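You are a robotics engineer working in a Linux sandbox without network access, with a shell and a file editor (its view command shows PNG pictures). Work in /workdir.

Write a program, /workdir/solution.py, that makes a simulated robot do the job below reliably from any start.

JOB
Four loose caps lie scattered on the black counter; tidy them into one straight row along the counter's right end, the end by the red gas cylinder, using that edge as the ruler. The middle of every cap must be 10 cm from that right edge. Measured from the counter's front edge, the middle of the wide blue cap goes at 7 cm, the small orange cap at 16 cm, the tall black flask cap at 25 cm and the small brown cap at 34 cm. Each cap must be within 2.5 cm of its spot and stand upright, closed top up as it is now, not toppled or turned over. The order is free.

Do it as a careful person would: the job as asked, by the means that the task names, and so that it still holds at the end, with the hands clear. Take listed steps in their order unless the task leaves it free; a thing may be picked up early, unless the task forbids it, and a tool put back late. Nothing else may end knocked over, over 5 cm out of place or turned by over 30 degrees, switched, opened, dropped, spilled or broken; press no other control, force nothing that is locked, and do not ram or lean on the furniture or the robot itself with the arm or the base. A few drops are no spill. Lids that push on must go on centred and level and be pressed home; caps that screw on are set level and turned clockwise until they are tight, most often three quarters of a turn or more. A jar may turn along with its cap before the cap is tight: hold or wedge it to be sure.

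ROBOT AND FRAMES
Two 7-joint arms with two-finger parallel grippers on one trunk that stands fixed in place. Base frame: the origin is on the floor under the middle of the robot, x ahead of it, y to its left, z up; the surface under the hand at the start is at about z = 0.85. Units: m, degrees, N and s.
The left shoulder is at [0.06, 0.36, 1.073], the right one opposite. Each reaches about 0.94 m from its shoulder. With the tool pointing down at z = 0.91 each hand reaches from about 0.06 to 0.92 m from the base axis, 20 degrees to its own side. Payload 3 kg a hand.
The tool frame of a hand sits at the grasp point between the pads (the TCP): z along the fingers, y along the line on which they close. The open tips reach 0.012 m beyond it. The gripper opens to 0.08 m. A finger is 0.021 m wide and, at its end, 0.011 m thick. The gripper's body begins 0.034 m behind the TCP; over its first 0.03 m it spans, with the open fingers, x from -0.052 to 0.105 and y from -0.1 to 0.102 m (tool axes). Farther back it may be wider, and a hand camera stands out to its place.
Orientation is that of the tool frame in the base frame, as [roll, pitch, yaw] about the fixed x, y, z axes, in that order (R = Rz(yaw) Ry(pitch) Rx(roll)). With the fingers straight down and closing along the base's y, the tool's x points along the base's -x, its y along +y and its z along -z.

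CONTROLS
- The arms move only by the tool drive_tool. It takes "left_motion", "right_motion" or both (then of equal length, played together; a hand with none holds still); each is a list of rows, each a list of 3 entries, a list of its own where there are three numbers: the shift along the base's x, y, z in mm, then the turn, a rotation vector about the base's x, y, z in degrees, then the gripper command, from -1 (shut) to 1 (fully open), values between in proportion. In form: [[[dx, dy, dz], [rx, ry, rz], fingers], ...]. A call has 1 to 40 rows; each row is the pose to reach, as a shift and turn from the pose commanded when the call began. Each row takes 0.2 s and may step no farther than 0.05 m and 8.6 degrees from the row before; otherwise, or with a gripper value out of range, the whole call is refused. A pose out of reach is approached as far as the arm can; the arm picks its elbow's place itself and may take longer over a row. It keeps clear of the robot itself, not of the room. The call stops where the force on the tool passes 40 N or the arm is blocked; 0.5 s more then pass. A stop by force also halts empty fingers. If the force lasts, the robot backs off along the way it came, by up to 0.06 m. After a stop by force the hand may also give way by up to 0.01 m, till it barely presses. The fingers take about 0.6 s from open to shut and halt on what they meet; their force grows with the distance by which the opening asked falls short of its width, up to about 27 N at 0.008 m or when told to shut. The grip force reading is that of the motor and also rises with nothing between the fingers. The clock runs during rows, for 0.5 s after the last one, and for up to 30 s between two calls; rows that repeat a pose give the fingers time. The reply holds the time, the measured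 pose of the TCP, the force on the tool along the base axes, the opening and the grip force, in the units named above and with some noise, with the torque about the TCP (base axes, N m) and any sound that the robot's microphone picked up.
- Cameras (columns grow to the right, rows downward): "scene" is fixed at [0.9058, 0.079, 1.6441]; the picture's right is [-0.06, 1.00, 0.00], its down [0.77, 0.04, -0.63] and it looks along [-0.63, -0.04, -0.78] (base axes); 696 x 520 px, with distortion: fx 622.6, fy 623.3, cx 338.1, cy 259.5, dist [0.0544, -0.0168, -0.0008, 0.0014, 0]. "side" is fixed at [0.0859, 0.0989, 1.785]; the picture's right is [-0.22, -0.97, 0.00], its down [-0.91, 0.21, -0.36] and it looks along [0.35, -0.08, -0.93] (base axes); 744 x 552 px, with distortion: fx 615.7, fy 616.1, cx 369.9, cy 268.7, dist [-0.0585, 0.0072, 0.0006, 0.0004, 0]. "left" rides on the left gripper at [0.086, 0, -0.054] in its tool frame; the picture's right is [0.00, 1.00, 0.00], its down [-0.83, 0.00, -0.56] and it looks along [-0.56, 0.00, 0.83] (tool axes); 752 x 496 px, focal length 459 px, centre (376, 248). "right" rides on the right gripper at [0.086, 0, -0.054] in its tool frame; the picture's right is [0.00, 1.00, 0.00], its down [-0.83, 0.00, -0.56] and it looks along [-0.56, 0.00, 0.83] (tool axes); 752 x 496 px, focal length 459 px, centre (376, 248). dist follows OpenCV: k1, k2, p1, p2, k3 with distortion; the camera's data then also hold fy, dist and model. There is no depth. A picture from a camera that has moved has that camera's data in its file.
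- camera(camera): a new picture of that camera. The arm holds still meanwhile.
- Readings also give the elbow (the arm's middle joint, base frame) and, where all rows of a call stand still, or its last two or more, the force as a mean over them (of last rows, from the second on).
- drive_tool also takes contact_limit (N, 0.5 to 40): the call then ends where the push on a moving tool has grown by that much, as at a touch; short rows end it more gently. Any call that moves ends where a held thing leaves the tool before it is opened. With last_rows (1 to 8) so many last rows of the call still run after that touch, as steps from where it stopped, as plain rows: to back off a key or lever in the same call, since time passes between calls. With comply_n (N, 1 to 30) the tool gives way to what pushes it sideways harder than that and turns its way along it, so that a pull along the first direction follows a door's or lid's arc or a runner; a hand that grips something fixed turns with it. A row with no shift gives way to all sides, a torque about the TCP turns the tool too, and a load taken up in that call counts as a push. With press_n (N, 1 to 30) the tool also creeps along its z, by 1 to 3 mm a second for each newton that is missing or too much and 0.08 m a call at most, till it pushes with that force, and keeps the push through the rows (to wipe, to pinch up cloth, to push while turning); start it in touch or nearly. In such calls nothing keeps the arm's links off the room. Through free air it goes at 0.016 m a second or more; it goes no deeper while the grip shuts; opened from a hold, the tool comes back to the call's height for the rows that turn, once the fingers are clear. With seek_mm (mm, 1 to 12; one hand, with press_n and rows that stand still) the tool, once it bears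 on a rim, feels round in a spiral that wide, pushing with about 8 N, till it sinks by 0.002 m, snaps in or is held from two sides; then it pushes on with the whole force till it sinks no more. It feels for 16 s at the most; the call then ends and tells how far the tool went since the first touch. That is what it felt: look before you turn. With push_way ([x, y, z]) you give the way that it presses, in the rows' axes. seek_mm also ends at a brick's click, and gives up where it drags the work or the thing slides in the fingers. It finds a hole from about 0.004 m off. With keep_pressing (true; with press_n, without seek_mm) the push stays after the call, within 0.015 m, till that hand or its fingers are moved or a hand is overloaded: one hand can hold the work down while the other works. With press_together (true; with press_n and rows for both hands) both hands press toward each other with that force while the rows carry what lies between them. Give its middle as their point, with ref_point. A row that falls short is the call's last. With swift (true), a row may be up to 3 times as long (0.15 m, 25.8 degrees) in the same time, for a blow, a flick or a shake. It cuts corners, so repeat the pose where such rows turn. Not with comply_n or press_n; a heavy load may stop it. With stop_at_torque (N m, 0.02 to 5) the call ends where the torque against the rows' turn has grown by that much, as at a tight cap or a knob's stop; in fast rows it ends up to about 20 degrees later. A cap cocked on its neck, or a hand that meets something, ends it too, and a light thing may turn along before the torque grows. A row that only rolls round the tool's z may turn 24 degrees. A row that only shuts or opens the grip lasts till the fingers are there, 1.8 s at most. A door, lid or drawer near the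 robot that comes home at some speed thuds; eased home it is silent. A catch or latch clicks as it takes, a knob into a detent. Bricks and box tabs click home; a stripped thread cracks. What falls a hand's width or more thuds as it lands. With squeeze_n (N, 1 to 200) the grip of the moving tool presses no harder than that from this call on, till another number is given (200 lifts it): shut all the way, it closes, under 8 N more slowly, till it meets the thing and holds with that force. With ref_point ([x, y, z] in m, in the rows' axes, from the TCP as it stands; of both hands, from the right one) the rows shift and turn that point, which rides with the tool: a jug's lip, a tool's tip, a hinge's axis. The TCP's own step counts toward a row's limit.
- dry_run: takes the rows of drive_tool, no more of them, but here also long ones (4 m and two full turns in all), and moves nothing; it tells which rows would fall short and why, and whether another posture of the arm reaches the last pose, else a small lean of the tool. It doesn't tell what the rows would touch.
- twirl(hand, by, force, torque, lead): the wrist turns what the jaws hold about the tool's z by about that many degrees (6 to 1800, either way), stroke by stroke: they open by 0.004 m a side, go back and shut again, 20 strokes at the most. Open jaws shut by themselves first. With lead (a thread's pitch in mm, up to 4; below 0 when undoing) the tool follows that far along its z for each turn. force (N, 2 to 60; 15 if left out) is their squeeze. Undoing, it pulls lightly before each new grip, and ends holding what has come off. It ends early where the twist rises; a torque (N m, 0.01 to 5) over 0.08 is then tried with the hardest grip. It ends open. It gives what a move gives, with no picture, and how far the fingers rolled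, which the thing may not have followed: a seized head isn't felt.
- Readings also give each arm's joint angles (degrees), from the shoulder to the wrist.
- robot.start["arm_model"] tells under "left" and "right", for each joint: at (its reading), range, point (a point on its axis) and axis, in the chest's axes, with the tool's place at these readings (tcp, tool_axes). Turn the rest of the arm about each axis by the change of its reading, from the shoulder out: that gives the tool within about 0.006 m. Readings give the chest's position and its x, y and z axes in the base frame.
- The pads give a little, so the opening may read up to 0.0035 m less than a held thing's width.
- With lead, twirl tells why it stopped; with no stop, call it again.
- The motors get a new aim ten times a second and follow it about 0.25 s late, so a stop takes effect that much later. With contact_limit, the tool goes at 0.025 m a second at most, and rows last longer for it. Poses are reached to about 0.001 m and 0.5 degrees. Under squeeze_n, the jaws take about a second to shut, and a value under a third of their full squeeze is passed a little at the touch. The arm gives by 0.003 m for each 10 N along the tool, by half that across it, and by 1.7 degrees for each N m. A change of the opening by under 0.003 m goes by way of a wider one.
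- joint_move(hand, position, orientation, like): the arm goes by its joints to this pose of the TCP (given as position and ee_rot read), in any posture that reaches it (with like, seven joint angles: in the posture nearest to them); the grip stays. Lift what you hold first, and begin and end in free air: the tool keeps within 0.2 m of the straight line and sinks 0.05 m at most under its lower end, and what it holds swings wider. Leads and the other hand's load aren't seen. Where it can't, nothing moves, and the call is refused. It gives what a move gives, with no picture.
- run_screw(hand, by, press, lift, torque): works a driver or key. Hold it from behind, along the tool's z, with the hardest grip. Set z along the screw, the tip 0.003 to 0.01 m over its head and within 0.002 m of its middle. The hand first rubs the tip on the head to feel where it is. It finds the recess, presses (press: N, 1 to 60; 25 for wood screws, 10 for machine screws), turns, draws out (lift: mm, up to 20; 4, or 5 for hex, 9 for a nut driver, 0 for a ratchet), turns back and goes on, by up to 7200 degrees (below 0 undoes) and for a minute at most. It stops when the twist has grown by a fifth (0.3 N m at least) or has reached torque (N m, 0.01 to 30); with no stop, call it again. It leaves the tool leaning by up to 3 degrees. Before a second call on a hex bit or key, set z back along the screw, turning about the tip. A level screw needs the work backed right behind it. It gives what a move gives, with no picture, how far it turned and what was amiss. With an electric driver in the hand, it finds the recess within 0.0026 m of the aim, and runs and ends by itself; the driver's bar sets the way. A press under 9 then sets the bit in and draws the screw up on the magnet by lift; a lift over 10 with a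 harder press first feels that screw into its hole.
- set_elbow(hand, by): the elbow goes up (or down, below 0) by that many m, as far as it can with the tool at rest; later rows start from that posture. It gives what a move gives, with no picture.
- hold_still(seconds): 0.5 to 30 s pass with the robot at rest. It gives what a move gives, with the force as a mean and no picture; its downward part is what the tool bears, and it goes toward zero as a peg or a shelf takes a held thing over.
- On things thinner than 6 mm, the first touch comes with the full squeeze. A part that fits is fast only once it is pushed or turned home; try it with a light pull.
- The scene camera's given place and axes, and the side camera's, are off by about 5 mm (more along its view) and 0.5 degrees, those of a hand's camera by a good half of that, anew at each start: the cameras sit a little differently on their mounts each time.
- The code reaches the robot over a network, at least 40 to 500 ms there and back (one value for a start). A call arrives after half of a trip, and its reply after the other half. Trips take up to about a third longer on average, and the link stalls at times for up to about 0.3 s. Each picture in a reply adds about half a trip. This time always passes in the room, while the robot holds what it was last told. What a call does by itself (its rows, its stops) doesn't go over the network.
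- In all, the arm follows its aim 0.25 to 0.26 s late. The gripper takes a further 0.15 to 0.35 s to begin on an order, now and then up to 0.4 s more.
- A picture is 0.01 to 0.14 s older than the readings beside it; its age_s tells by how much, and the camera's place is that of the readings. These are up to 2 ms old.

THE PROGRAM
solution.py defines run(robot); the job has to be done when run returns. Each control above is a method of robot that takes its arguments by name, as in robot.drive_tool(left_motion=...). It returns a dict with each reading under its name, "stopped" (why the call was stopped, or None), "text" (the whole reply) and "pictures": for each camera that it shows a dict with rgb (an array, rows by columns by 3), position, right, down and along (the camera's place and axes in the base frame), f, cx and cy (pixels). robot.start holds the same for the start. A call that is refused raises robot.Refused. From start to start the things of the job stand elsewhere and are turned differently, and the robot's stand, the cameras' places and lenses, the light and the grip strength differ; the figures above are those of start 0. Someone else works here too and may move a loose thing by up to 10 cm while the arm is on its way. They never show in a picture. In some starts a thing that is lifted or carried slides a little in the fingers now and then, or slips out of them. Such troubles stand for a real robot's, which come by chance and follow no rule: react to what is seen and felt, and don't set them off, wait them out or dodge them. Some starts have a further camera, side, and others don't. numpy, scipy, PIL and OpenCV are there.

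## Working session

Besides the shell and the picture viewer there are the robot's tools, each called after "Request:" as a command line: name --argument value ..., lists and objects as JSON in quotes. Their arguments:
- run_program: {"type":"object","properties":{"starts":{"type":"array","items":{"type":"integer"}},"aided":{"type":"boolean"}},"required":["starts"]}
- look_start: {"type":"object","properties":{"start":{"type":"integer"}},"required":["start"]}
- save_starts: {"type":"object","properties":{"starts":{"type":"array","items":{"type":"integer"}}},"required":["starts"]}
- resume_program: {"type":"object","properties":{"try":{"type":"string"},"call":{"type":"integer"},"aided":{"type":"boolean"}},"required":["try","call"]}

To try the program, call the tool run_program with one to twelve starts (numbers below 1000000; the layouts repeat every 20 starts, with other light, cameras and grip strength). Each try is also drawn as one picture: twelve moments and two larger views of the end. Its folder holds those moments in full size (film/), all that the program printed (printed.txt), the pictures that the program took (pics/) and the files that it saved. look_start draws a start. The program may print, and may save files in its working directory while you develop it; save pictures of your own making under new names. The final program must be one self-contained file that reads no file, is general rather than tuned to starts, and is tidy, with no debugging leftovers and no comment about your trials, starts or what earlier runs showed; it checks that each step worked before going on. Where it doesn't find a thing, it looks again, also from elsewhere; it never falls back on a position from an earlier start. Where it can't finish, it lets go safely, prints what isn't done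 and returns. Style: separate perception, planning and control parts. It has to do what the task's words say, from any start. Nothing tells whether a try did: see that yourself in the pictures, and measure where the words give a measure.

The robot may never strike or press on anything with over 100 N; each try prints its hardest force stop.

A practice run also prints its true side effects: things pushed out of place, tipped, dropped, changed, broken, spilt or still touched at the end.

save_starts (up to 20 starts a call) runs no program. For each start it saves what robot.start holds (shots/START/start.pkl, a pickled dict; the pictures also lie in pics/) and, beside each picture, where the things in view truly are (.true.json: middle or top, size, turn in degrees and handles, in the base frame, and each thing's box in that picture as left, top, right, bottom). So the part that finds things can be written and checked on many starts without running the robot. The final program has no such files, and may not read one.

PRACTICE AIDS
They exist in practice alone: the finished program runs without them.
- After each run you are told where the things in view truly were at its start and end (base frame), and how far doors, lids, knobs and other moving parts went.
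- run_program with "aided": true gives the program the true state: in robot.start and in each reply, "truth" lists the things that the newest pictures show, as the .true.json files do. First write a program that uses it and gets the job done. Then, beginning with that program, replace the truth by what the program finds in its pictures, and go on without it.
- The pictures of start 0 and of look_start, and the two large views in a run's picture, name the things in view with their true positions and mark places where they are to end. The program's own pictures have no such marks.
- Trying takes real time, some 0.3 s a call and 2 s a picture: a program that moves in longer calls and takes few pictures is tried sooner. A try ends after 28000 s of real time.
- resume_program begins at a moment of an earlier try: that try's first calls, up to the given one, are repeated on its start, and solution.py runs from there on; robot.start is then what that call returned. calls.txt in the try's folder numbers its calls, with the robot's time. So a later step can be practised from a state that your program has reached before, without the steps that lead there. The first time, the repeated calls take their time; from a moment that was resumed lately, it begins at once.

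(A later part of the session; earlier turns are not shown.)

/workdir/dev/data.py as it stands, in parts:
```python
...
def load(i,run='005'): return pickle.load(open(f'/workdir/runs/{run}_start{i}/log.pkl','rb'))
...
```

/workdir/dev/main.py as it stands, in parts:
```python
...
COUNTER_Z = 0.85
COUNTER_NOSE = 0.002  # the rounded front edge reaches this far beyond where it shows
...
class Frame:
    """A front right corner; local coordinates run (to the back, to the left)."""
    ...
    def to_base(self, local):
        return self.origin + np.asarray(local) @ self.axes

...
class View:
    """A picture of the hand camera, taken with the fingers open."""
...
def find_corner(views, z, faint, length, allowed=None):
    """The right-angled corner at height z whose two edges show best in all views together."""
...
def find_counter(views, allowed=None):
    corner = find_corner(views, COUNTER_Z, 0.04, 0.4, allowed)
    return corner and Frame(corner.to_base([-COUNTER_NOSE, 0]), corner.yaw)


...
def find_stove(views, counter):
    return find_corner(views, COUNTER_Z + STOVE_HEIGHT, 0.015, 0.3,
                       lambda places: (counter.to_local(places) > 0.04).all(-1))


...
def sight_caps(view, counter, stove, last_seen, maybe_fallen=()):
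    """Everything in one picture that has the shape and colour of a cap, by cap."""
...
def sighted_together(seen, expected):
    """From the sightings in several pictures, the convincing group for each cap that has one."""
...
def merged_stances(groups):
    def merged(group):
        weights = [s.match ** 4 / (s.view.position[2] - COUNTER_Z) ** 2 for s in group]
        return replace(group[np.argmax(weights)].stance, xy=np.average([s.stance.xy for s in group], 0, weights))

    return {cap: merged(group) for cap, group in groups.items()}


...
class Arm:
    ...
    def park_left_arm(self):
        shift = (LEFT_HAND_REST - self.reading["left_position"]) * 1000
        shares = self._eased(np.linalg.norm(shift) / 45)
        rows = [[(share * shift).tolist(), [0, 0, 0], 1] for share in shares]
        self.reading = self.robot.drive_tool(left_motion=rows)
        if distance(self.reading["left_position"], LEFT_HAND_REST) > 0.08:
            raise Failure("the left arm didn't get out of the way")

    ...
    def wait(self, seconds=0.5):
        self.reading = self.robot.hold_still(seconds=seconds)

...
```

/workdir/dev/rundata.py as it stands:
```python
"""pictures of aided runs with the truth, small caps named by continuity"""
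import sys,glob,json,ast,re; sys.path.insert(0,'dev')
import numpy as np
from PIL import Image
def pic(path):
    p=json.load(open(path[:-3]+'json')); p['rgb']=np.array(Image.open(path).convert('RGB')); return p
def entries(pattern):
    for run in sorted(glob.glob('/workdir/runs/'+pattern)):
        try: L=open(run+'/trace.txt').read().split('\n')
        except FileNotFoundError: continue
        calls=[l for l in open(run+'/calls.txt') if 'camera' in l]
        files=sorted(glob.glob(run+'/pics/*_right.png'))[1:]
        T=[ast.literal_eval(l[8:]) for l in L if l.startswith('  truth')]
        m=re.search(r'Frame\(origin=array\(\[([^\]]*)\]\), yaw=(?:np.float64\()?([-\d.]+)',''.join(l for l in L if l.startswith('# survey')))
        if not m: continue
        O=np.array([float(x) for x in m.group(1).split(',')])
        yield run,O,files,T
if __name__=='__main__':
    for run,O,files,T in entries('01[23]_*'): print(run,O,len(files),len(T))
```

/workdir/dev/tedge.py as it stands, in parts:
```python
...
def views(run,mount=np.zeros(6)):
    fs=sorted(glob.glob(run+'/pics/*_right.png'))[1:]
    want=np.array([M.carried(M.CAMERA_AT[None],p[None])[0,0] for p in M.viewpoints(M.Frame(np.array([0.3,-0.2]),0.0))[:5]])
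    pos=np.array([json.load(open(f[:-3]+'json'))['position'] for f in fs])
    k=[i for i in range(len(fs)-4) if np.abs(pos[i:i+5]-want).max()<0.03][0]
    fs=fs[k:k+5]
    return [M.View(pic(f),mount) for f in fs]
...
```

```bash
cd /workdir && python - <<'EOF'
p='/workdir/dev/main.py'; s=open(p).read()
old='''    corner = find_corner(views, COUNTER_Z, 0.04, 0.4, allowed)
    return corner and Frame(corner.to_base([-COUNTER_NOSE, 0]), corner.yaw)
'''
assert old in s; s=s.replace(old,'    return find_corner(views, COUNTER_Z, 0.04, 0.4, allowed)\n')
import re
s=re.sub(r'COUNTER_NOSE = .*\n','',s)
open(p,'w').write(s)
EOF
grep -n NOSE dev/main.py; cat runs/016_start5084/printed.txt; cat runs/016_start5084/calls.txt | awk '{printf "%s | ", $0} END {print ""}' | sed 's/drive_tool/D/g; s/hold_still/H/g'; ls runs/016_start5084/pics/*.png | xargs -n1 basename | tr '\n' ' '; cat dev/wrap.py
```

```text
done: all four caps stand in the row
1 4.5 s D | 2 8.5 s D | 3 9.8 s H | 4 10.0 s camera | 5 14.9 s D | 6 16.1 s H | 7 16.4 s camera | 8 21.2 s D | 9 22.5 s H | 10 22.8 s camera | 11 27.4 s D | 12 31.6 s D | 13 32.8 s H | 14 33.1 s camera | 15 37.1 s D | 16 38.4 s H | 17 38.6 s camera | 18 63.0 s D | 19 64.3 s H | 20 64.5 s camera | 21 67.3 s set_elbow | 22 79.7 s dry_run | 23 83.3 s D | 24 85.1 s D | 25 86.3 s H | 26 86.6 s camera | 27 89.4 s D | 28 90.7 s H | 29 95.8 s D | 30 97.9 s D | 31 98.9 s D | 32 100.7 s D | 33 102.9 s D | 34 105.0 s D | 35 108.2 s D | 36 109.4 s D | 37 112.6 s D | 38 116.2 s D | 39 117.5 s H | 40 117.7 s camera | 41 128.2 s set_elbow | 42 131.2 s D | 43 132.9 s D | 44 134.2 s H | 45 134.5 s camera | 46 146.3 s dry_run | 47 148.3 s D | 48 150.7 s D | 49 152.7 s D | 50 153.9 s H | 51 154.2 s camera | 52 157.4 s D | 53 158.7 s H | 54 163.6 s D | 55 165.2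 s D | 56 166.2 s D | 57 168.0 s D | 58 170.8 s D | 59 173.5 s D | 60 176.7 s D | 61 178.1 s D | 62 181.3 s D | 63 184.9 s D | 64 186.1 s H | 65 186.4 s camera | 66 197.2 s set_elbow | 67 200.8 s D | 68 202.8 s D | 69 204.1 s H | 70 204.4 s camera | 71 211.8 s dry_run | 72 213.8 s D | 73 217.8 s D | 74 219.1 s D | 75 220.4 s H | 76 220.7 s camera | 77 223.4 s D | 78 224.7 s H | 79 230.5 s D | 80 232.4 s D | 81 233.4 s D | 82 235.3 s D | 83 238.1 s D | 84 242.9 s D | 85 246.7 s D | 86 248.1 s D | 87 250.9 s D | 88 254.1 s D | 89 255.3 s H | 90 255.6 s camera | 91 268.9 s set_elbow | 92 272.1 s D | 93 273.5 s D | 94 274.8 s H | 95 275.0 s camera | 96 285.3 s dry_run | 97 286.7 s D | 98 290.5 s D | 99 292.5 s D | 100 293.7 s H | 101 294.0 s camera | 102 296.8 s D | 103 298.1 s H | 104 303.1 s D | 105 304.6 s D | 106 305.6 s D | 107 307.4 s D | 108 309.6 s D | 109 313.2 s D | 110 316.5 s D | 111 319.9 s D | 112 321.1 s D | 113 324.3 s D | 114 327.2 s D | 115 328.5 s H | 116 328.8 s camera | 117 336.4 s set_elbow | 118 339.4 s D | 119 341.4 s D | 120 342.6 s H | 121 342.9 s camera | 122 349.8 s D | 
000_left.png 000_right.png 000_scene.png 000_side.png 005_right.png 009_right.png 013_right.png 019_right.png 023_right.png 027_right.png 035_right.png 054_right.png 060_right.png 067_right.png 085_right.png 091_right.png 098_right.png 115_right.png 121_right.png 128_right.png 145_right.png 151_right.png 

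# ---- development logging ----
import time as _time
_run = run
class _Proxy:
    def __init__(s, robot):
        s._r = robot; s.start = robot.start; s.Refused = robot.Refused; s.f = open('trace.txt', 'w'); s.job = None
    def log(s, *a): print(*a, file=s.f, flush=True)
    def __getattr__(s, name):
        def call(**k):
            r = getattr(s._r, name)(**k)
            if 'right_position' in r:
                m = k.get('right_motion')
                s.log(name, len(m) if m else '', {a: b for a, b in k.items() if 'motion' not in a}, r['time_s'], r['right_position'], r['right_ee_rot'], 'w', r['right_grip_width'], 'F', r['right_force'], 'j', r['right_joint angles'], (r['stopped'] or '')[:90])
            else: s.log(name, r['text'][:200])
            if name == 'camera' and 'truth' in r:
                s.log('  truth', [(t['centre'], t['size'][2], t['tilt']) for t in r['truth'] if t['name'] in ('lid', 'flask cup')])
            return r
        return call
def run(robot):
    p = _Proxy(robot); np.set_printoptions(precision=4, suppress=True, linewidth=250)
    def hook(cls, name, show):
        f = getattr(cls, '_orig_' + name, None) or getattr(cls, name); setattr(cls, '_orig_' + name, f)
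        def g(self, *a, **k):
            t = _time.process_time(); r = f(self, *a, **k); p.log('#', name, '%.1fs' % (_time.process_time() - t), show(self, a, r)); return r
        setattr(cls, name, g)
    pl = lambda j: {c.name: (j.scene.counter.to_local(s.xy).round(4).tolist(), s.lean, round(float(s.heading))) for c, s in j.scene.stances.items()}
    hook(Job, 'survey', lambda j, a, r: (j.mount * 1e3, j.scene.counter, j.scene.stove, len(j.scene.fixtures)))
    hook(Job, 'locate_caps', lambda j, a, r: (pl(j), 'lost', [c.name for c in j.scene.lost], 'doubt', [c.name for c in j.doubtful]))
    hook(Job, 'look_closely', lambda j, a, r: (a[0].name, r and [c.name for c in r], pl(j)[a[0].name]))
    hook(Job, 'choose_move', lambda j, a, r: (r.cap.name, r.poses.round(3).tolist(), r.lift, r.cost) if r else r)
    hook(Job, 'note_mishap', lambda j, a, r: (a[0].name, a[1]))
    hook(Arm, 'move', lambda j, a, r: (r, a[0], 'err mm', ((j.position - a[0][:3]) * 1e3).round(1)))
    hook(Arm, 'settle_at', lambda j, a, r: ((j.position - a[0][:3])[:2] * 1e3).round(1))
    global sighted_together
    _st = sighted_together
    def sighted_together(seen, expected):
        r = _st(seen, expected)
        for c in CAPS: p.log('    sightings', [(s.stance.xy.round(3).tolist(), s.stance.lean, round(float(s.match), 2), any(s is x for x in r.get(c, []))) for ss in seen for s in ss[c]])
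        return r
    hook(Arm, 'regain_posture', lambda j, a, r: (print('REGAIN'), j.pose))
    if 'PREPARE' in globals(): PREPARE(p)
    _run(p)
```

View /workdir/runs/016_start5084/film.png

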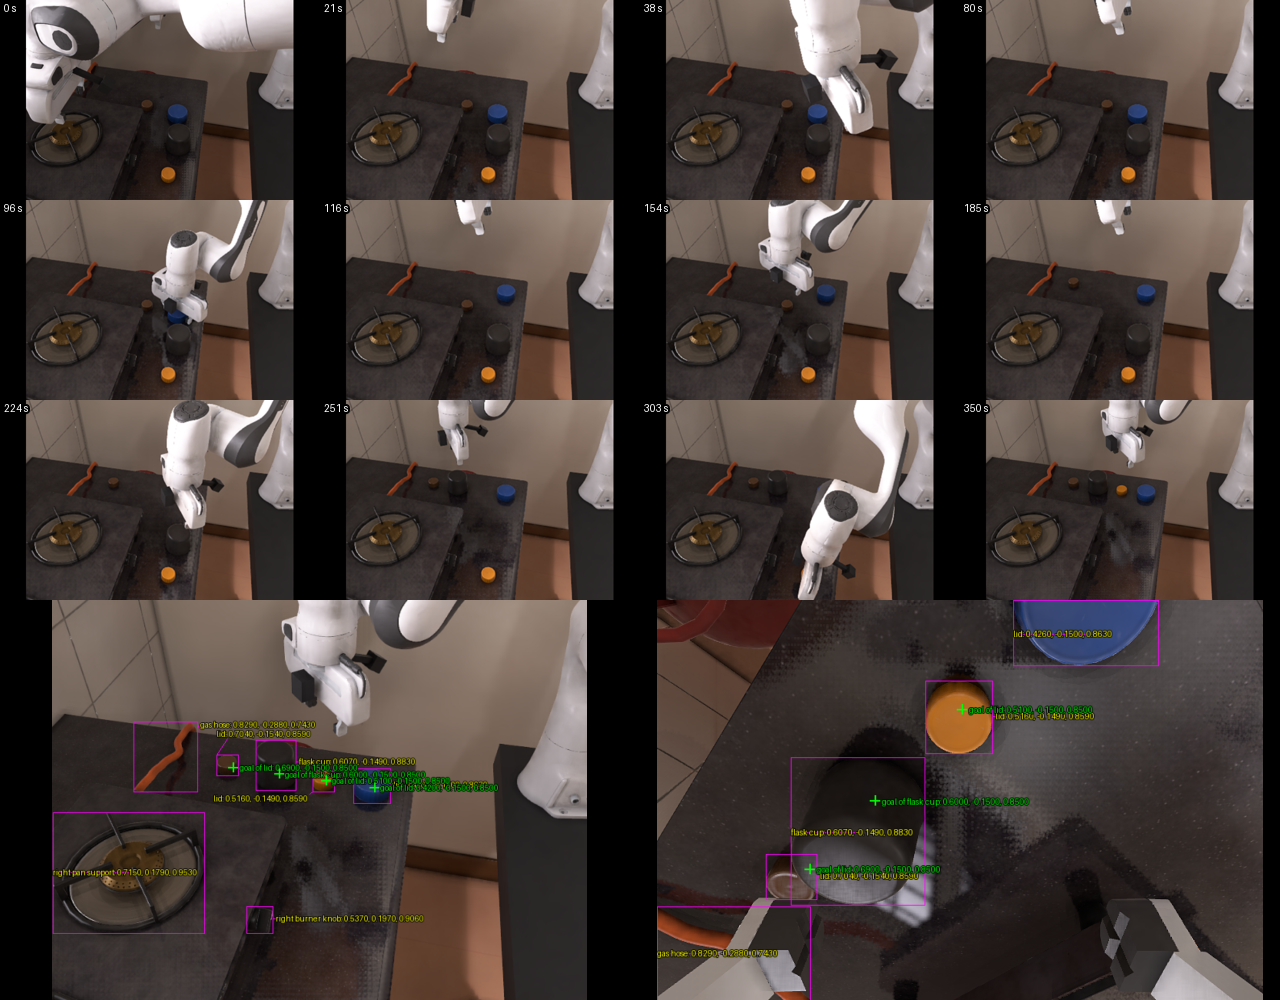

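```bash
cd /workdir && cat dev/main_v3.py dev/wrap.py > solution.py
```

```text
(no output)
```

Request:
run_program --starts '[5084]' --aided true

```text
start 5084: the program ran to its end; ended at 350 s after 123 calls; force stops 0; side effects: none; picture: runs/017_start5084/film.png
truly, at the start (base frame, m): lid middle [0.55, -0.06, 0.859], turned -90.0 degrees; right counter end top [0.55, -0.12, 0.85], turned -90.0 degrees; flask cup middle [0.42, 0.08, 0.883], turned -90.0 degrees; lid middle [0.43, 0.19, 0.859], turned -90.0 degrees; lid middle [0.44, -0.04, 0.863], turned -90.0 degrees; right pan support middle [0.715, 0.179, 0.953], turned -92.0 degrees; gas stove middle [0.709, 0.306, 0.906], turned -92.0 degrees; right burner knob middle [0.537, 0.197, 0.906], turned to 0.0 degrees (shut 0.0, open 165.0); left pan support middle [0.723, 0.449, 0.953], turned -92.0 degrees; gas hose middle [0.829, -0.288, 0.743]
truly, at the end (base frame, m): lid middle [0.695, -0.151, 0.859], turned -91.0 degrees; right counter end top [0.55, -0.12, 0.85], turned -90.0 degrees; flask cup middle [0.608, -0.148, 0.883], turned -90.0 degrees; lid middle [0.516, -0.148, 0.859], turned -90.0 degrees; lid middle [0.426, -0.15, 0.863], turned -90.0 degrees; right burner knob middle [0.537, 0.197, 0.906], turned to 0.0 degrees (shut 0.0, open 165.0); right pan support middle [0.715, 0.179, 0.953], turned -92.0 degrees; gas hose middle [0.829, -0.288, 0.743]
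truly, parts that move: right burner knob turns from 0 (shut) to 165 (open) degrees: 0 at the start, 0 to 0 on the way, 0 at the end; left burner knob turns from 0 (shut) to 165 (open) degrees: 0 at the start, 0 to 0 on the way, 0 at the end; gas regulator switch turns from 0 (shut) to 90 (open) degrees: 90 at the start, 90 to 90 on the way, 90 at the end
done: all four caps stand in the row
```

```bash
cd /workdir && grep -v sightings runs/017_start5084/trace.txt | grep -n -A22 "choose_move.*brown" | cut -c1-260 | sed -n 1,40p; grep -v sightings runs/017_start5084/trace.txt | grep contact_limit | cut -c1-260; cat > solution.py <<'EOF'
def run(robot):
    print(robot.start["text"][:1200])
EOF
```

```text
79:# choose_move 5.3s ('brown', [[0.55, -0.059, 0.865, 60.0, 0.0, 0.0], [0.624, -0.104, 0.865, 60.0, 0.0, 0.0], [0.697, -0.148, 0.865, 60.0, 0.0, 0.0]], 0.025, np.float64(1.2570225942211208))
80-drive_tool 6 {} 145.9 [0.4263, -0.1475, 1.0112] [-179.8, -0.3, -132.3] w 0.0801 F [0.4, 0.9, -0.4] j [0.0, -19.3, 29.9, 146.1, 11.8, 51.6, -26.7] 
81-# move 0.0s (True, array([ 0.4261, -0.1482,  1.01  , 47.5562,  0.    ,  0.    ]), 'err mm', array([0.2, 0.7, 1.2]))
82-drive_tool 8 {} 148.3 [0.5501, -0.0596, 1.0109] [-179.7, 0.0, -119.9] w 0.0801 F [0.0, -0.4, -0.2] j [-0.1, 9.6, 32.8, 117.4, -6.7, 54.6, -24.0] 
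83-# move 0.0s (True, array([ 0.5502, -0.0592,  1.01  , 60.    ,  0.    ,  0.    ]), 'err mm', array([-0.1, -0.4,  0.9]))
84-drive_tool 6 {} 150.3 [0.5495, -0.0603, 0.9553] [-179.7, 0.0, -119.9] w 0.0801 F [-1.0, -0.3, -0.1] j [1.1, 14.5, 31.3, 120.4, -10.6, 47.5, -21.3] 
85-# move 0.0s (True, array([ 0.5502, -0.0592,  0.955 , 60.    ,  0.    ,  0.    ]), 'err mm', array([-0.7, -1.1,  0.3]))
86-hold_still  {'seconds': 0.5} 151.6 [0.5495, -0.0602, 0.9554] [-179.7, 0.0, -119.9] w 0.0801 F [-0.5, -0.1, 0.3] j [1.1, 14.5, 31.3, 120.4, -10.5, 47.5, -21.3] 
87-camera taken
88-  truth [([0.55, -0.06, 0.859], 0.018, 0), ([0.42, 0.08, 0.883], 0.066, 0), ([0.43, 0.19, 0.859], 0.018, 0), ([0.426, -0.15, 0.863], 0.026, 0)]
89-# look_closely 1.2s ('brown', [], ([0.1934, 0.1907], 0, 0))
90-drive_tool 3 {} 154.5 [0.5504, -0.0579, 0.9556] [-179.7, 0.0, -119.9] w 0.057 F [-0.1, 0.3, -0.2] j [1.3, 14.8, 31.3, 120.0, -10.7, 47.6, -21.0] 
91-# move 0.0s (True, array([ 0.5504, -0.0573,  0.955 , 60.    ,  0.    ,  0.    ]), 'err mm', array([-0. , -0.6,  0.6]))
92-hold_still  {'seconds': 0.5} 155.8 [0.5505, -0.058, 0.9556] [-179.7, 0.0, -119.9] w 0.057 F [0.3, 0.3, 0.5] j [1.3, 14.8, 31.3, 120.0, -10.7, 47.6, -21.0] 
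93-# settle_at 0.0s [ 0.1 -0.7]
94-drive_tool 21 {'contact_limit': 6} 160.8 [0.5503, -0.0568, 0.8655] [-179.7, 0.0, -119.9] w 0.057 F [0.0, 0.2, 0.1] j [2.9, 25.3, 28.9, 121.3, -20.1, 37.8, -14.6] 
95-drive_tool 1 {} 162.7 [0.5504, -0.0569, 0.8656] [-179.7, 0.0, -119.9] w 0.0378 F [-0.7, -1.1, -0.3] j [2.9, 25.3, 28.9, 121.3, -20.1, 37.8, -14.6] 
96-drive_tool 1 {} 163.7 [0.5504, -0.0569, 0.8656] [-179.7, 0.0, -119.9] w 0.0378 F [-1.0, -0.2, -0.3] j [2.9, 25.3, 28.9, 121.3, -20.1, 37.8, -14.6] 
97-drive_tool 5 {} 165.4 [0.55, -0.0571, 0.8916] [-179.7, 0.0, -119.9] w 0.0378 F [-0.4, -0.2, -0.5] j [1.7, 22.2, 30.4, 121.3, -17.5, 40.5, -16.4] 
98-# move 0.0s (True, array([ 0.5504, -0.0573,  0.8905, 60.    ,  0.    ,  0.    ]), 'err mm', array([-0.4,  0.2,  1.1]))
99-drive_tool 10 {} 168.2 [0.6232, -0.1039, 0.8915] [-179.7, 0.0, -119.9] w 0.0378 F [-0.3, 0.2, -0.2] j [-1.4, 28.0, 27.3, 111.7, -18.3, 44.3, -23.6] 
100-# move 0.0s (True, array([ 0.6236, -0.1036,  0.8905, 60.    ,  0.    ,  0.    ]), 'err mm', array([-0.4, -0.3,  1. ]))
101-drive_tool 10 {} 171.0 [0.6969, -0.1485, 0.8912] [-179.7, 0.0, -119.9] w 0.0378 F [0.4, 0.0, -0.6] j [-3.0, 35.8, 24.6, 98.3, -18.9, 49.8, -30.3] 
drive_tool 22 {'contact_limit': 6} 93.9 [0.4405, -0.0375, 0.8682] [179.9, 0.1, -120.0] w 0.0801 F [0.2, -0.2, -0.1] j [6.0, 14.4, 32.9, 137.5, -14.9, 31.1, -9.1] 
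drive_tool 12 {'contact_limit': 4} 106.6 [0.427, -0.1479, 0.8677] [179.9, 0.1, -120.0] w 0.0641 F [0.2, 0.6, -0.1] j [-2.3, 2.8, 31.7, 152.1, -3.1, 25.5, -27.8] stopped in row 12 (right hand): the force on the tool changed by as much as was asked; the
drive_tool 21 {'contact_limit': 6} 160.8 [0.5503, -0.0568, 0.8655] [-179.7, 0.0, -119.9] w 0.057 F [0.0, 0.2, 0.1] j [2.9, 25.3, 28.9, 121.3, -20.1, 37.8, -14.6] 
drive_tool 12 {'contact_limit': 4} 174.2 [0.6967, -0.1481, 0.8662] [-179.7, 0.0, -119.9] w 0.0378 F [0.1, 0.1, 0.0] j [-2.3, 38.1, 23.6, 98.4, -19.9, 47.4, -29.7] 
drive_tool 25 {'contact_limit': 6} 227.4 [0.419, 0.0818, 0.8977] [-179.8, 0.1, -150.1] w 0.0797 F [-0.2, -0.6, 0.2] j [17.4, 21.2, 33.9, 122.6, -18.1, 41.0, 33.5] 
drive_tool 15 {'contact_limit': 4} 243.4 [0.6073, -0.1478, 0.8977] [-179.9, 0.1, -150.1] w 0.0725 F [0.2, 0.7, -0.1] j [-2.2, 21.9, 24.0, 119.0, -13.3, 41.5, 0.4] 
drive_tool 21 {'contact_limit': 6} 300.8 [0.431, 0.1907, 0.868] [-179.8, 11.9, -179.8] w 0.0572 F [0.6, 0.0, -0.1] j [33.7, 35.7, 26.2, 104.3, -38.2, 42.4, 83.0] 
drive_tool 12 {'contact_limit': 4} 317.8 [0.5171, -0.1486, 0.8674] [-179.8, 11.8, -179.8] w 0.0379 F [0.5, -0.9, 1.0] j [-0.3, 12.4, 22.5, 142.3, -31.3, 17.7, 50.3] 
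```

Request:
resume_program --try "016_start5084" --call 60

```text
start 5084: the program ran to its end; ended at 174 s after 0 calls; force stops 0; side effects: spice jar/cap is still touched; picture: runs/018_start5084/film.png
truly, at the start (base frame, m): lid middle [0.55, -0.06, 0.859], turned -90.0 degrees; right counter end top [0.55, -0.12, 0.85], turned -90.0 degrees; flask cup middle [0.42, 0.08, 0.883], turned -90.0 degrees; lid middle [0.43, 0.19, 0.859], turned -90.0 degrees; lid middle [0.44, -0.04, 0.863], turned -90.0 degrees; right pan support middle [0.715, 0.179, 0.953], turned -92.0 degrees; gas stove middle [0.709, 0.306, 0.906], turned -92.0 degrees; right burner knob middle [0.537, 0.197, 0.906], turned to 0.0 degrees (shut 0.0, open 165.0); left pan support middle [0.723, 0.449, 0.953], turned -92.0 degrees; gas hose middle [0.829, -0.288, 0.743]
truly, at the end (base frame, m): lid middle [0.696, -0.149, 0.861], turned -91.0 degrees; right counter end top [0.55, -0.12, 0.85], turned -90.0 degrees; flask cup middle [0.42, 0.08, 0.883], turned -90.0 degrees; lid middle [0.43, 0.19, 0.859], turned -90.0 degrees; lid middle [0.426, -0.149, 0.863], turned -90.0 degrees; gas hose middle [0.829, -0.288, 0.743]; right pan support middle [0.715, 0.179, 0.953], turned -92.0 degrees; right burner knob middle [0.537, 0.197, 0.906], turned to 0.0 degrees (shut 0.0, open 165.0); gas regulator switch middle [0.68, -0.47, 0.594], turned to 90.0 degrees (shut 0.0, open 90.0)
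truly, parts that move: right burner knob turns from 0 (shut) to 165 (open) degrees: 0 at the start, 0 to 0 on the way, 0 at the end; gas regulator switch turns from 0 (shut) to 90 (open) degrees: 90 at the start, 90 to 90 on the way, 90 at the end
time_s: 173.8
left_position: [0.2796, 0.621, 1.25]
left_ee_rot: [-180.0, 0.0, 180.0]
left_force: [0.2, -0.2, -0.5]
left_torque: [-0.01, 0.0, -0.02]
left_grip_width: 0.08
left_gripper_force: 0.0
left_joint angles: [-11.2, -43.9, -24.8, 127.1, -16.9, 93.8, -30.8]
left_elbow: [-0.108, 0.3621, 1.3542]
right_position: [0.6972, -0.1478, 0.8659]
right_ee_rot: [179.8, 0.0, -120.1]
right_force: [-0.4, 0.2, 0.5]
right_torque: [0.02, 0.02, 0.03]
right_grip_width: 0.0377
right_gripper_force: 39.0
right_joint angles: [-2.9, 38.6, 24.4, 97.9, -20.1, 48.0, -29.5]
right_elbow: [0.3173, -0.3388, 1.2736]
right joints allow a turn about the tool's z of: [190.0, -200.0]
chest position: [0.0001, -0.0, 1.0731]
chest axes: [[1.0, 0.0, 0.0], [0.0, 1.0, 0.0], [0.0, 0.0, 1.0]]
```

Request:
resume_program --try "016_start5084" --call 61

```text
start 5084: the program ran to its end; ended at 175 s after 0 calls; force stops 0; side effects: none; picture: runs/019_start5084/film.png
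truly, at the start (base frame, m): lid middle [0.55, -0.06, 0.859], turned -90.0 degrees; right counter end top [0.55, -0.12, 0.85], turned -90.0 degrees; flask cup middle [0.42, 0.08, 0.883], turned -90.0 degrees; lid middle [0.43, 0.19, 0.859], turned -90.0 degrees; lid middle [0.44, -0.04, 0.863], turned -90.0 degrees; right pan support middle [0.715, 0.179, 0.953], turned -92.0 degrees; gas stove middle [0.709, 0.306, 0.906], turned -92.0 degrees; right burner knob middle [0.537, 0.197, 0.906], turned to 0.0 degrees (shut 0.0, open 165.0); left pan support middle [0.723, 0.449, 0.953], turned -92.0 degrees; gas hose middle [0.829, -0.288, 0.743]
truly, at the end (base frame, m): lid middle [0.696, -0.149, 0.859], turned -91.0 degrees; right counter end top [0.55, -0.12, 0.85], turned -90.0 degrees; flask cup middle [0.42, 0.08, 0.883], turned -90.0 degrees; lid middle [0.43, 0.19, 0.859], turned -90.0 degrees; lid middle [0.426, -0.149, 0.863], turned -90.0 degrees; gas hose middle [0.829, -0.288, 0.743]; right pan support middle [0.715, 0.179, 0.953], turned -92.0 degrees; right burner knob middle [0.537, 0.197, 0.906], turned to 0.0 degrees (shut 0.0, open 165.0); gas regulator switch middle [0.68, -0.47, 0.594], turned to 90.0 degrees (shut 0.0, open 90.0); clove middle [0.492, 0.707, 0.869], turned 42.0 degrees; marble mortar middle [0.503, 0.7, 0.877], turned -90.0 degrees; clove middle [0.507, 0.688, 0.869], turned 84.0 degrees; clove middle [0.5, 0.711, 0.869], turned 67.0 degrees
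truly, parts that move: right burner knob turns from 0 (shut) to 165 (open) degrees: 0 at the start, 0 to 0 on the way, 0 at the end; gas regulator switch turns from 0 (shut) to 90 (open) degrees: 90 at the start, 90 to 90 on the way, 90 at the end
time_s: 175.2
left_position: [0.2796, 0.621, 1.25]
left_ee_rot: [-180.0, 0.0, 180.0]
left_force: [0.2, -0.2, -0.5]
left_mean force: [-0.09, 0.03, -0.14]
left_torque: [0.0, 0.0, 0.0]
left_grip_width: 0.08
left_gripper_force: 0.1
left_joint angles: [-11.2, -43.9, -24.8, 127.1, -16.9, 93.8, -30.8]
left_elbow: [-0.1063, 0.3637, 1.3524]
right_position: [0.697, -0.1479, 0.8659]
right_ee_rot: [179.8, 0.0, -120.1]
right_force: [0.5, 0.5, 0.7]
right_mean force: [-0.19, 0.0, 0.01]
right_torque: [0.0, 0.01, -0.02]
right_grip_width: 0.0568
right_gripper_force: 0.0
right_joint angles: [-2.9, 38.6, 24.4, 97.9, -20.1, 48.0, -29.5]
right_elbow: [0.3151, -0.3385, 1.2746]
right joints allow a turn about the tool's z of: [190.0, -200.0]
chest position: [0.0001, -0.0, 1.0731]
chest axes: [[1.0, 0.0, 0.0], [0.0, 1.0, 0.0], [0.0, 0.0, 1.0]]
```

```bash
cd /workdir && cat > /tmp/t.py <<'EOF'
import sys,pickle; sys.path.insert(0,'/workdir/dev')
from tedge import *
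run='/workdir/runs/016_start5084'; m=pickle.load(open('/workdir/dev/mounts.pkl','rb'))[run]
V=views(run,m); c=M.find_counter(V); s=M.find_stove(V,c)
calls=[l.split()[0] for l in open(run+'/calls.txt') if 'camera' in l]
for k,f in zip(calls,sorted(glob.glob(run+'/pics/*_right.png'))[1:]):
    if int(k)<50: continue
    v=M.View(pic(f),m); g=M.merged_stances(M.sighted_together([M.sight_caps(v,c,s,{})],{}))
    print(k,f[-13:],{cap.name:st.xy.round(4).tolist() for cap,st in g.items()})
EOF
python /tmp/t.py
```

```text
51 067_right.png {'brown': [0.55, -0.0582]}
65 085_right.png {'blue': [0.4269, -0.1491], 'orange': [0.4306, 0.1904], 'black': [0.4207, 0.0797], 'brown': [0.7043, -0.1527]}
70 091_right.png {'brown': [0.7044, -0.1517]}
76 098_right.png {'orange': [0.4305, 0.1918], 'black': [0.42, 0.0811]}
90 115_right.png {'orange': [0.4304, 0.1908], 'blue': [0.4268, -0.1488], 'brown': [0.7042, -0.1527], 'black': [0.6074, -0.1491]}
95 121_right.png {'black': [0.607, -0.1469], 'brown': [0.7044, -0.1521]}
101 128_right.png {'orange': [0.4309, 0.191]}
116 145_right.png {'orange': [0.5164, -0.1476], 'blue': [0.4267, -0.1487], 'brown': [0.7042, -0.1523]}
121 151_right.png {'orange': [0.5163, -0.1467]}
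```

Request:
resume_program --try "016_start5084" --call 62

```text
start 5084: the program ran to its end; ended at 179 s after 0 calls; force stops 0; side effects: none; picture: runs/020_start5084/film.png
truly, at the start (base frame, m): lid middle [0.55, -0.06, 0.859], turned -90.0 degrees; right counter end top [0.55, -0.12, 0.85], turned -90.0 degrees; flask cup middle [0.42, 0.08, 0.883], turned -90.0 degrees; lid middle [0.43, 0.19, 0.859], turned -90.0 degrees; lid middle [0.44, -0.04, 0.863], turned -90.0 degrees; right pan support middle [0.715, 0.179, 0.953], turned -92.0 degrees; gas stove middle [0.709, 0.306, 0.906], turned -92.0 degrees; right burner knob middle [0.537, 0.197, 0.906], turned to 0.0 degrees (shut 0.0, open 165.0); left pan support middle [0.723, 0.449, 0.953], turned -92.0 degrees; gas hose middle [0.829, -0.288, 0.743]
truly, at the end (base frame, m): lid middle [0.696, -0.149, 0.859], turned -91.0 degrees; right counter end top [0.55, -0.12, 0.85], turned -90.0 degrees; flask cup middle [0.42, 0.08, 0.883], turned -90.0 degrees; lid middle [0.43, 0.19, 0.859], turned -90.0 degrees; lid middle [0.426, -0.149, 0.863], turned -90.0 degrees; gas hose middle [0.829, -0.288, 0.743]; right pan support middle [0.715, 0.179, 0.953], turned -92.0 degrees; right burner knob middle [0.537, 0.197, 0.906], turned to 0.0 degrees (shut 0.0, open 165.0); clove middle [0.492, 0.707, 0.869], turned 42.0 degrees; marble mortar middle [0.503, 0.7, 0.877], turned -90.0 degrees; clove middle [0.507, 0.688, 0.869], turned 84.0 degrees; clove middle [0.5, 0.711, 0.869], turned 67.0 degrees
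truly, parts that move: right burner knob turns from 0 (shut) to 165 (open) degrees: 0 at the start, 0 to 0 on the way, 0 at the end; gas regulator switch turns from 0 (shut) to 90 (open) degrees: 90 at the start, 90 to 90 on the way, 90 at the end
time_s: 178.4
left_position: [0.2796, 0.621, 1.25]
left_ee_rot: [-180.0, 0.0, 180.0]
left_force: [0.3, -0.2, -0.5]
left_torque: [-0.01, 0.01, -0.02]
left_grip_width: 0.08
left_gripper_force: 0.0
left_joint angles: [-11.2, -43.9, -24.8, 127.1, -16.9, 93.8, -30.8]
left_elbow: [-0.108, 0.3621, 1.3542]
right_position: [0.6966, -0.1479, 1.0106]
right_ee_rot: [179.8, 0.0, -120.1]
right_force: [-0.4, 0.2, 0.6]
right_torque: [0.02, 0.02, 0.03]
right_grip_width: 0.0567
right_gripper_force: 0.0
right_joint angles: [-5.0, 27.1, 27.9, 93.4, -13.7, 63.1, -33.3]
right_elbow: [0.2713, -0.3398, 1.3216]
right joints allow a turn about the tool's z of: [160.0, -190.0]
chest position: [0.0001, -0.0, 1.0731]
chest axes: [[1.0, 0.0, 0.0], [0.0, 1.0, 0.0], [0.0, 0.0, 1.0]]
```

Request:
resume_program --try "016_start5084" --call 65

```text
start 5084: the program ran to its end; ended at 184 s after 0 calls; force stops 0; side effects: none; picture: runs/021_start5084/film.png
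truly, at the start (base frame, m): lid middle [0.55, -0.06, 0.859], turned -90.0 degrees; right counter end top [0.55, -0.12, 0.85], turned -90.0 degrees; flask cup middle [0.42, 0.08, 0.883], turned -90.0 degrees; lid middle [0.43, 0.19, 0.859], turned -90.0 degrees; lid middle [0.44, -0.04, 0.863], turned -90.0 degrees; right pan support middle [0.715, 0.179, 0.953], turned -92.0 degrees; gas stove middle [0.709, 0.306, 0.906], turned -92.0 degrees; right burner knob middle [0.537, 0.197, 0.906], turned to 0.0 degrees (shut 0.0, open 165.0); left pan support middle [0.723, 0.449, 0.953], turned -92.0 degrees; gas hose middle [0.829, -0.288, 0.743]
truly, at the end (base frame, m): lid middle [0.696, -0.149, 0.859], turned -91.0 degrees; right counter end top [0.55, -0.12, 0.85], turned -90.0 degrees; flask cup middle [0.42, 0.08, 0.883], turned -90.0 degrees; lid middle [0.43, 0.19, 0.859], turned -90.0 degrees; lid middle [0.426, -0.149, 0.863], turned -90.0 degrees; right burner knob middle [0.537, 0.197, 0.906], turned to 0.0 degrees (shut 0.0, open 165.0); right pan support middle [0.715, 0.179, 0.953], turned -92.0 degrees; clove middle [0.492, 0.707, 0.869], turned 42.0 degrees; marble mortar middle [0.503, 0.7, 0.877], turned -90.0 degrees; clove middle [0.507, 0.688, 0.869], turned 84.0 degrees; clove middle [0.5, 0.711, 0.869], turned 67.0 degrees
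truly, parts that move: right burner knob turns from 0 (shut) to 165 (open) degrees: 0 at the start, 0 to 0 on the way, 0 at the end; gas regulator switch turns from 0 (shut) to 90 (open) degrees: 90 at the start, 90 to 90 on the way, 90 at the end
taken
```

```bash
cd /workdir && cp dev/main.py solution.py && python - <<'EOF'
import itertools
def L(r):
    t=0;o=[]
    for l in open(f'/workdir/runs/{r}/calls.txt'):
        a=l.split(); o.append((a[0],round(float(a[1])-t,1),a[3][:6])); t=float(a[1])
    return o
for a,b in itertools.zip_longest(L('016_start5084'),L('017_start5084')):
    if a is None or b is None or a[2]!=b[2] or abs(a[1]-b[1])>0.25: print(a,b)
EOF
grep -v sightings runs/017_start5084/trace.txt | grep -A24 "choose_move.*orange" | cut -c1-230 | tail -14; ls runs/016_start5084/film
```

```text
('18', 24.4, 'drive_') ('18', 22.8, 'drive_')
('35', 3.2, 'drive_') ('35', 3.5, 'drive_')
('41', 10.5, 'set_el') ('41', 10.0, 'set_el')
('46', 11.8, 'dry_ru') ('46', 11.3, 'dry_ru')
('52', 3.2, 'drive_') ('52', 2.7, 'drive_')
('55', 1.6, 'drive_') ('55', 1.9, 'drive_')
('66', 10.8, 'set_el') ('66', 9.8, 'set_el')
('71', 7.4, 'dry_ru') ('71', 6.9, 'dry_ru')
('79', 5.8, 'drive_') ('79', 1.2, 'drive_')
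('80', 1.9, 'drive_') ('80', 5.8, 'drive_')
('81', 1.0, 'drive_') ('81', 1.7, 'drive_')
('82', 1.9, 'drive_') ('82', 1.0, 'drive_')
('83', 2.8, 'drive_') ('83', 2.0, 'drive_')
('84', 4.8, 'drive_') ('84', 2.8, 'drive_')
('85', 3.8, 'drive_') ('85', 4.7, 'drive_')
('86', 1.4, 'drive_') ('86', 3.8, 'drive_')
('87', 2.8, 'drive_') ('87', 1.4, 'drive_')
('88', 3.2, 'drive_') ('88', 2.8, 'drive_')
('89', 1.2, 'hold_s') ('89', 3.2, 'drive_')
('90', 0.3, 'camera') ('90', 1.2, 'hold_s')
('91', 13.3, 'set_el') ('91', 0.3, 'camera')
('92', 3.2, 'drive_') ('92', 14.8, 'set_el')
('93', 1.4, 'drive_') ('93', 3.2, 'drive_')
('94', 1.3, 'hold_s') ('94', 1.4, 'drive_')
('95', 0.2, 'camera') ('95', 1.2, 'hold_s')
('96', 10.3, 'dry_ru') ('96', 0.3, 'camera')
('97', 1.4, 'drive_') ('97', 9.6, 'dry_ru')
('98', 3.8, 'drive_') ('98', 1.3, 'drive_')
('99', 2.0, 'drive_') ('99', 3.8, 'drive_')
('100', 1.2, 'hold_s') ('100', 2.0, 'drive_')
('101', 0.3, 'camera') ('101', 1.3, 'hold_s')
('102', 2.8, 'drive_') ('102', 0.2, 'camera')
('103', 1.3, 'hold_s') ('103', 3.1, 'drive_')
('104', 5.0, 'drive_') ('104', 1.3, 'hold_s')
('105', 1.5, 'drive_') ('105', 5.0, 'drive_')
('106', 1.0, 'drive_') ('106', 1.9, 'drive_')
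('107', 1.8, 'drive_') ('107', 1.0, 'drive_')
('108', 2.2, 'drive_') ('108', 1.7, 'drive_')
('109', 3.6, 'drive_') ('109', 2.2, 'drive_')
('110', 3.3, 'drive_') ('110', 3.6, 'drive_')
('112', 1.2, 'drive_') ('112', 3.2, 'drive_')
('113', 3.2, 'drive_') ('113', 1.3, 'drive_')
('114', 2.9, 'drive_') ('114', 3.2, 'drive_')
('115', 1.3, 'hold_s') ('115', 3.0, 'drive_')
('116', 0.3, 'camera') ('116', 1.3, 'hold_s')
('117', 7.6, 'set_el') ('117', 0.2, 'camera')
('118', 3.0, 'drive_') ('118', 8.9, 'set_el')
('119', 2.0, 'drive_') ('119', 3.0, 'drive_')
('120', 1.2, 'hold_s') ('120', 2.0, 'drive_')
('121', 0.3, 'camera') ('121', 1.3, 'hold_s')
('122', 6.9, 'drive_') ('122', 0.2, 'camera')
None ('123', 7.7, 'drive_')
drive_tool 5 {} 294.5 [0.4321, 0.1909, 0.9562] [-179.8, 11.9, -179.8] w 0.0572 F [0.2, -0.5, 0.4] j [30.1, 27.8, 31.2, 103.4, -32.0, 50.3, 77.7] 
# move 0.0s (True, array([  0.4316,   0.1913,   0.955 ,   0.    , -12.    ,   0.    ]), 'err mm', array([ 0.5, -0.4,  1.2]))
hold_still  {'seconds': 0.5} 295.8 [0.432, 0.1908, 0.9561] [-179.8, 11.8, -179.8] w 0.0572 F [0.3, -0.5, 0.1] j [30.1, 27.8, 31.2, 103.4, -31.9, 50.3, 77.6] 
# settle_at 0.0s [ 0.4 -0.5]
drive_tool 21 {'contact_limit': 6} 300.8 [0.431, 0.1907, 0.868] [-179.8, 11.9, -179.8] w 0.0572 F [0.6, 0.0, -0.1] j [33.7, 35.7, 26.2, 104.3, -38.2, 42.4, 83.0] 
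drive_tool 1 {} 302.7 [0.431, 0.1907, 0.8677] [-179.8, 11.8, -179.8] w 0.0379 F [0.2, 0.0, 0.7] j [33.7, 35.8, 26.2, 104.3, -38.2, 42.4, 83.0] 
drive_tool 1 {} 303.7 [0.431, 0.1907, 0.8678] [-179.8, 11.8, -179.8] w 0.0379 F [1.3, 0.8, -0.7] j [33.7, 35.8, 26.2, 104.3, -38.2, 42.4, 83.0] 
drive_tool 5 {} 305.4 [0.4321, 0.1905, 0.8931] [-179.8, 11.8, -179.8] w 0.0379 F [0.1, 0.8, 0.1] j [32.8, 33.3, 27.3, 104.4, -36.2, 44.4, 81.2] 
# move 0.0s (True, array([  0.4316,   0.1913,   0.8919,   0.    , -12.    ,   0.    ]), 'err mm', array([ 0.5, -0.8,  1.2]))
drive_tool 7 {} 307.6 [0.4427, 0.1372, 0.8926] [-179.8, 11.8, -179.8] w 0.0379 F [-0.8, 0.3, 0.5] j [27.7, 27.3, 27.2, 113.9, -35.2, 39.3, 78.5] 
# move 0.0s (True, array([  0.442 ,   0.137 ,   0.8919,   0.    , -12.    ,   0.    ]), 'err mm', array([0.7, 0.2, 0.7]))
drive_tool 14 {} 311.2 [0.4823, -0.0205, 0.892] [-179.9, 11.8, -179.8] w 0.0379 F [0.6, 1.3, 0.1] j [13.0, 14.1, 25.3, 134.0, -30.2, 26.9, 63.3] 
drive_tool 13 {} 314.6 [0.5179, -0.1483, 0.8921] [-179.8, 11.8, -179.8] w 0.0379 F [-0.3, -0.4, -0.3] j [1.2, 8.1, 22.2, 143.0, -23.1, 20.1, 43.9] 
# move 0.0s (True, array([  0.517 ,  -0.148 ,   0.8919,   0.    , -12.    ,   0.    ]), 'err mm', array([ 0.9, -0.3,  0.2]))
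00_0s.png
01_21s.png
02_38s.png
03_80s.png
04_96s.png
05_116s.png
06_154s.png
07_185s.png
08_224s.png
09_251s.png
10_303s.png
11_350s.png
```

```bash
cd /workdir && cat dev/main_v3.py dev/wrap.py > solution.py
```

```text
(no output)
```

Request:
run_program --starts '[5084,11210,7126]'

```text
start 5084: the program ran to its end; ended at 353 s after 123 calls; force stops 0; side effects: none; picture: runs/022_start5084/film.png
truly, at the start (base frame, m): lid middle [0.55, -0.06, 0.859], turned -90.0 degrees; right counter end top [0.55, -0.12, 0.85], turned -90.0 degrees; flask cup middle [0.42, 0.08, 0.883], turned -90.0 degrees; lid middle [0.43, 0.19, 0.859], turned -90.0 degrees; lid middle [0.44, -0.04, 0.863], turned -90.0 degrees; right pan support middle [0.715, 0.179, 0.953], turned -92.0 degrees; gas stove middle [0.709, 0.306, 0.906], turned -92.0 degrees; right burner knob middle [0.537, 0.197, 0.906], turned to 0.0 degrees (shut 0.0, open 165.0); left pan support middle [0.723, 0.449, 0.953], turned -92.0 degrees; gas hose middle [0.829, -0.288, 0.743]
truly, at the end (base frame, m): lid middle [0.696, -0.15, 0.859], turned -90.0 degrees; right counter end top [0.55, -0.12, 0.85], turned -90.0 degrees; flask cup middle [0.607, -0.148, 0.883], turned -90.0 degrees; lid middle [0.516, -0.148, 0.859], turned -90.0 degrees; lid middle [0.425, -0.151, 0.863], turned -91.0 degrees; right burner knob middle [0.537, 0.197, 0.906], turned to 0.0 degrees (shut 0.0, open 165.0); right pan support middle [0.715, 0.179, 0.953], turned -92.0 degrees; gas hose middle [0.829, -0.288, 0.743]
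truly, parts that move: right burner knob turns from 0 (shut) to 165 (open) degrees: 0 at the start, 0 to 0 on the way, 0 at the end; left burner knob turns from 0 (shut) to 165 (open) degrees: 0 at the start, 0 to 0 on the way, 0 at the end; gas regulator switch turns from 0 (shut) to 90 (open) degrees: 90 at the start, 90 to 90 on the way, 90 at the end
done: all four caps stand in the row

start 11210: the program ran to its end; ended at 482 s after 175 calls; force stops 0; side effects: none; picture: runs/022_start11210/film.png
truly, at the start (base frame, m): lid middle [0.55, -0.06, 0.859], turned -90.0 degrees; right counter end top [0.55, -0.12, 0.85], turned -90.0 degrees; flask cup middle [0.42, 0.08, 0.883], turned -90.0 degrees; lid middle [0.43, 0.19, 0.859], turned -90.0 degrees; lid middle [0.44, -0.04, 0.863], turned -90.0 degrees; right burner knob middle [0.537, 0.197, 0.906], turned to 0.0 degrees (shut 0.0, open 165.0); right pan support middle [0.715, 0.179, 0.953], turned -92.0 degrees; gas stove middle [0.709, 0.306, 0.906], turned -92.0 degrees; left pan support middle [0.723, 0.449, 0.953], turned -92.0 degrees; gas hose middle [0.829, -0.288, 0.743]
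truly, at the end (base frame, m): lid middle [0.696, -0.15, 0.859], turned -91.0 degrees; right counter end top [0.55, -0.12, 0.85], turned -90.0 degrees; flask cup middle [0.606, -0.148, 0.883], turned -110.0 degrees; lid middle [0.516, -0.147, 0.859], turned -100.0 degrees; lid middle [0.425, -0.147, 0.863], turned -90.0 degrees; right burner knob middle [0.537, 0.197, 0.906], turned to 0.0 degrees (shut 0.0, open 165.0); right pan support middle [0.715, 0.179, 0.953], turned -92.0 degrees; gas hose middle [0.829, -0.288, 0.743]; marble mortar middle [0.503, 0.7, 0.877], turned -90.0 degrees
truly, parts that move: right burner knob turns from 0 (shut) to 165 (open) degrees: 0 at the start, 0 to 0 on the way, 0 at the end; left burner knob turns from 0 (shut) to 165 (open) degrees: 0 at the start, 0 to 0 on the way, 0 at the end; right pantry cupboard door turns from 0 (shut) to 108 (open) degrees: 0 at the start, 0 to 0 on the way, 0 at the end; gas regulator switch turns from 0 (shut) to 90 (open) degrees: 90 at the start, 90 to 90 on the way, 90 at the end
the black cap slipped or was stopped on the way
the black cap slipped or was stopped on the way
done: all four caps stand in the row

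start 7126: the program ran to its end; ended at 358 s after 125 calls; force stops 0; side effects: none; picture: runs/022_start7126/film.png
truly, at the start (base frame, m): lid middle [0.5, -0.01, 0.859], turned -90.0 degrees; right counter end top [0.5, -0.07, 0.85], turned -90.0 degrees; flask cup middle [0.37, 0.13, 0.883], turned -90.0 degrees; lid middle [0.38, 0.24, 0.859], turned -90.0 degrees; lid middle [0.39, 0.01, 0.863], turned -90.0 degrees; right pan support middle [0.665, 0.229, 0.953], turned -92.0 degrees; gas stove middle [0.659, 0.356, 0.906], turned -92.0 degrees; right burner knob middle [0.487, 0.247, 0.906], turned to 0.0 degrees (shut 0.0, open 165.0); left pan support middle [0.673, 0.499, 0.953], turned -92.0 degrees
truly, at the end (base frame, m): lid middle [0.641, -0.099, 0.859], turned -90.0 degrees; right counter end top [0.5, -0.07, 0.85], turned -90.0 degrees; flask cup middle [0.553, -0.098, 0.883], turned -90.0 degrees; lid middle [0.461, -0.1, 0.859], turned -140.0 degrees; lid middle [0.373, -0.097, 0.863], turned -91.0 degrees; right burner knob middle [0.487, 0.247, 0.906], turned to 0.0 degrees (shut 0.0, open 165.0); right pan support middle [0.665, 0.229, 0.953], turned -92.0 degrees; left burner knob middle [0.495, 0.516, 0.906], turned to 0.0 degrees (shut 0.0, open 165.0); gas hose middle [0.779, -0.239, 0.743]
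truly, parts that move: right burner knob turns from 0 (shut) to 165 (open) degrees: 0 at the start, 0 to 0 on the way, 0 at the end; right pantry cupboard door turns from 0 (shut) to 108 (open) degrees: 0 at the start, 0 to 0 on the way, 0 at the end; gas regulator switch turns from 0 (shut) to 90 (open) degrees: 90 at the start, 90 to 90 on the way, 90 at the end; left burner knob turns from 0 (shut) to 165 (open) degrees: 0 at the start, 0 to 0 on the way, 0 at the end
done: all four caps stand in the row
```

```bash
cd /workdir && cp dev/main.py solution.py; for r in runs/022_*; do echo $r; grep -v sightings $r/trace.txt | grep -n -i "stopped\|mishap" | cut -c1-330; done
```

```text
runs/022_start11210
134:drive_tool 20 {} 221.3 [0.5788, -0.1181, 0.9334] [-179.8, -0.2, -150.1] w 0.0678 F [0.7, -0.4, 0.2] j [-5.2, 16.7, 31.0, 121.2, -12.4, 45.2, 3.6] stopped in row 16 (right hand): the held thing left the tool; the commanded pose is now th
139:# note_mishap 0.0s ('black', 'slipped or was stopped on the way')
175:drive_tool 6 {} 302.3 [0.5477, -0.0887, 0.9346] [180.0, 0.1, -90.0] w 0.0669 F [0.0, -0.7, -0.3] j [-8.9, 15.5, 38.6, 124.3, -13.7, 44.3, -51.5] stopped in row 6 (right hand): the held thing left the tool; the commanded pose is now the
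180:# note_mishap 0.0s ('black', 'slipped or was stopped on the way')
runs/022_start5084
runs/022_start7126
```

```bash
cd /workdir && cp dev/main.py solution.py && diff dev/main_v3.py solution.py; python -m pyflakes solution.py 2>&1 | head; awk 'length>120' solution.py | wc -l; ls runs | sed 's/.*start//' | sort -un | tr '\n' ' '
```

```text
52d51
< COUNTER_NOSE = 0.003  # the rounded front edge reaches this far beyond where it shows
280,282c279,286
< def find_counter(views):
<     corner = find_corner(views, COUNTER_Z, 0.04, 0.4)
<     return corner and Frame(corner.to_base([-COUNTER_NOSE, 0]), corner.yaw)
---
> def find_counter(views, allowed=None):
>     return find_corner(views, COUNTER_Z, 0.04, 0.4, allowed)
> 
> 
> def refine_counter(views, counter):
>     """The corner in the foremost views alone, as the rounded edge seems set back from behind."""
>     foremost = sorted(views, key=lambda view: counter.to_local(view.position[:2])[0])[:3]
>     return find_counter(foremost, lambda places: distance(places, counter.origin) < 0.025) or counter
1120c1124
<         counter = find_counter(views) or counter
---
>         counter = refine_counter(views, counter)
python3.13: No module named pyflakes
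0
0 1 2 3 4 5 6 7 8 9 10 11 12 13 14 15 16 17 18 19 26 47 68 89 110 131 152 1000 2021 3042 4063 5084 6105 7126 8147 9168 10189 11210 12231 
```

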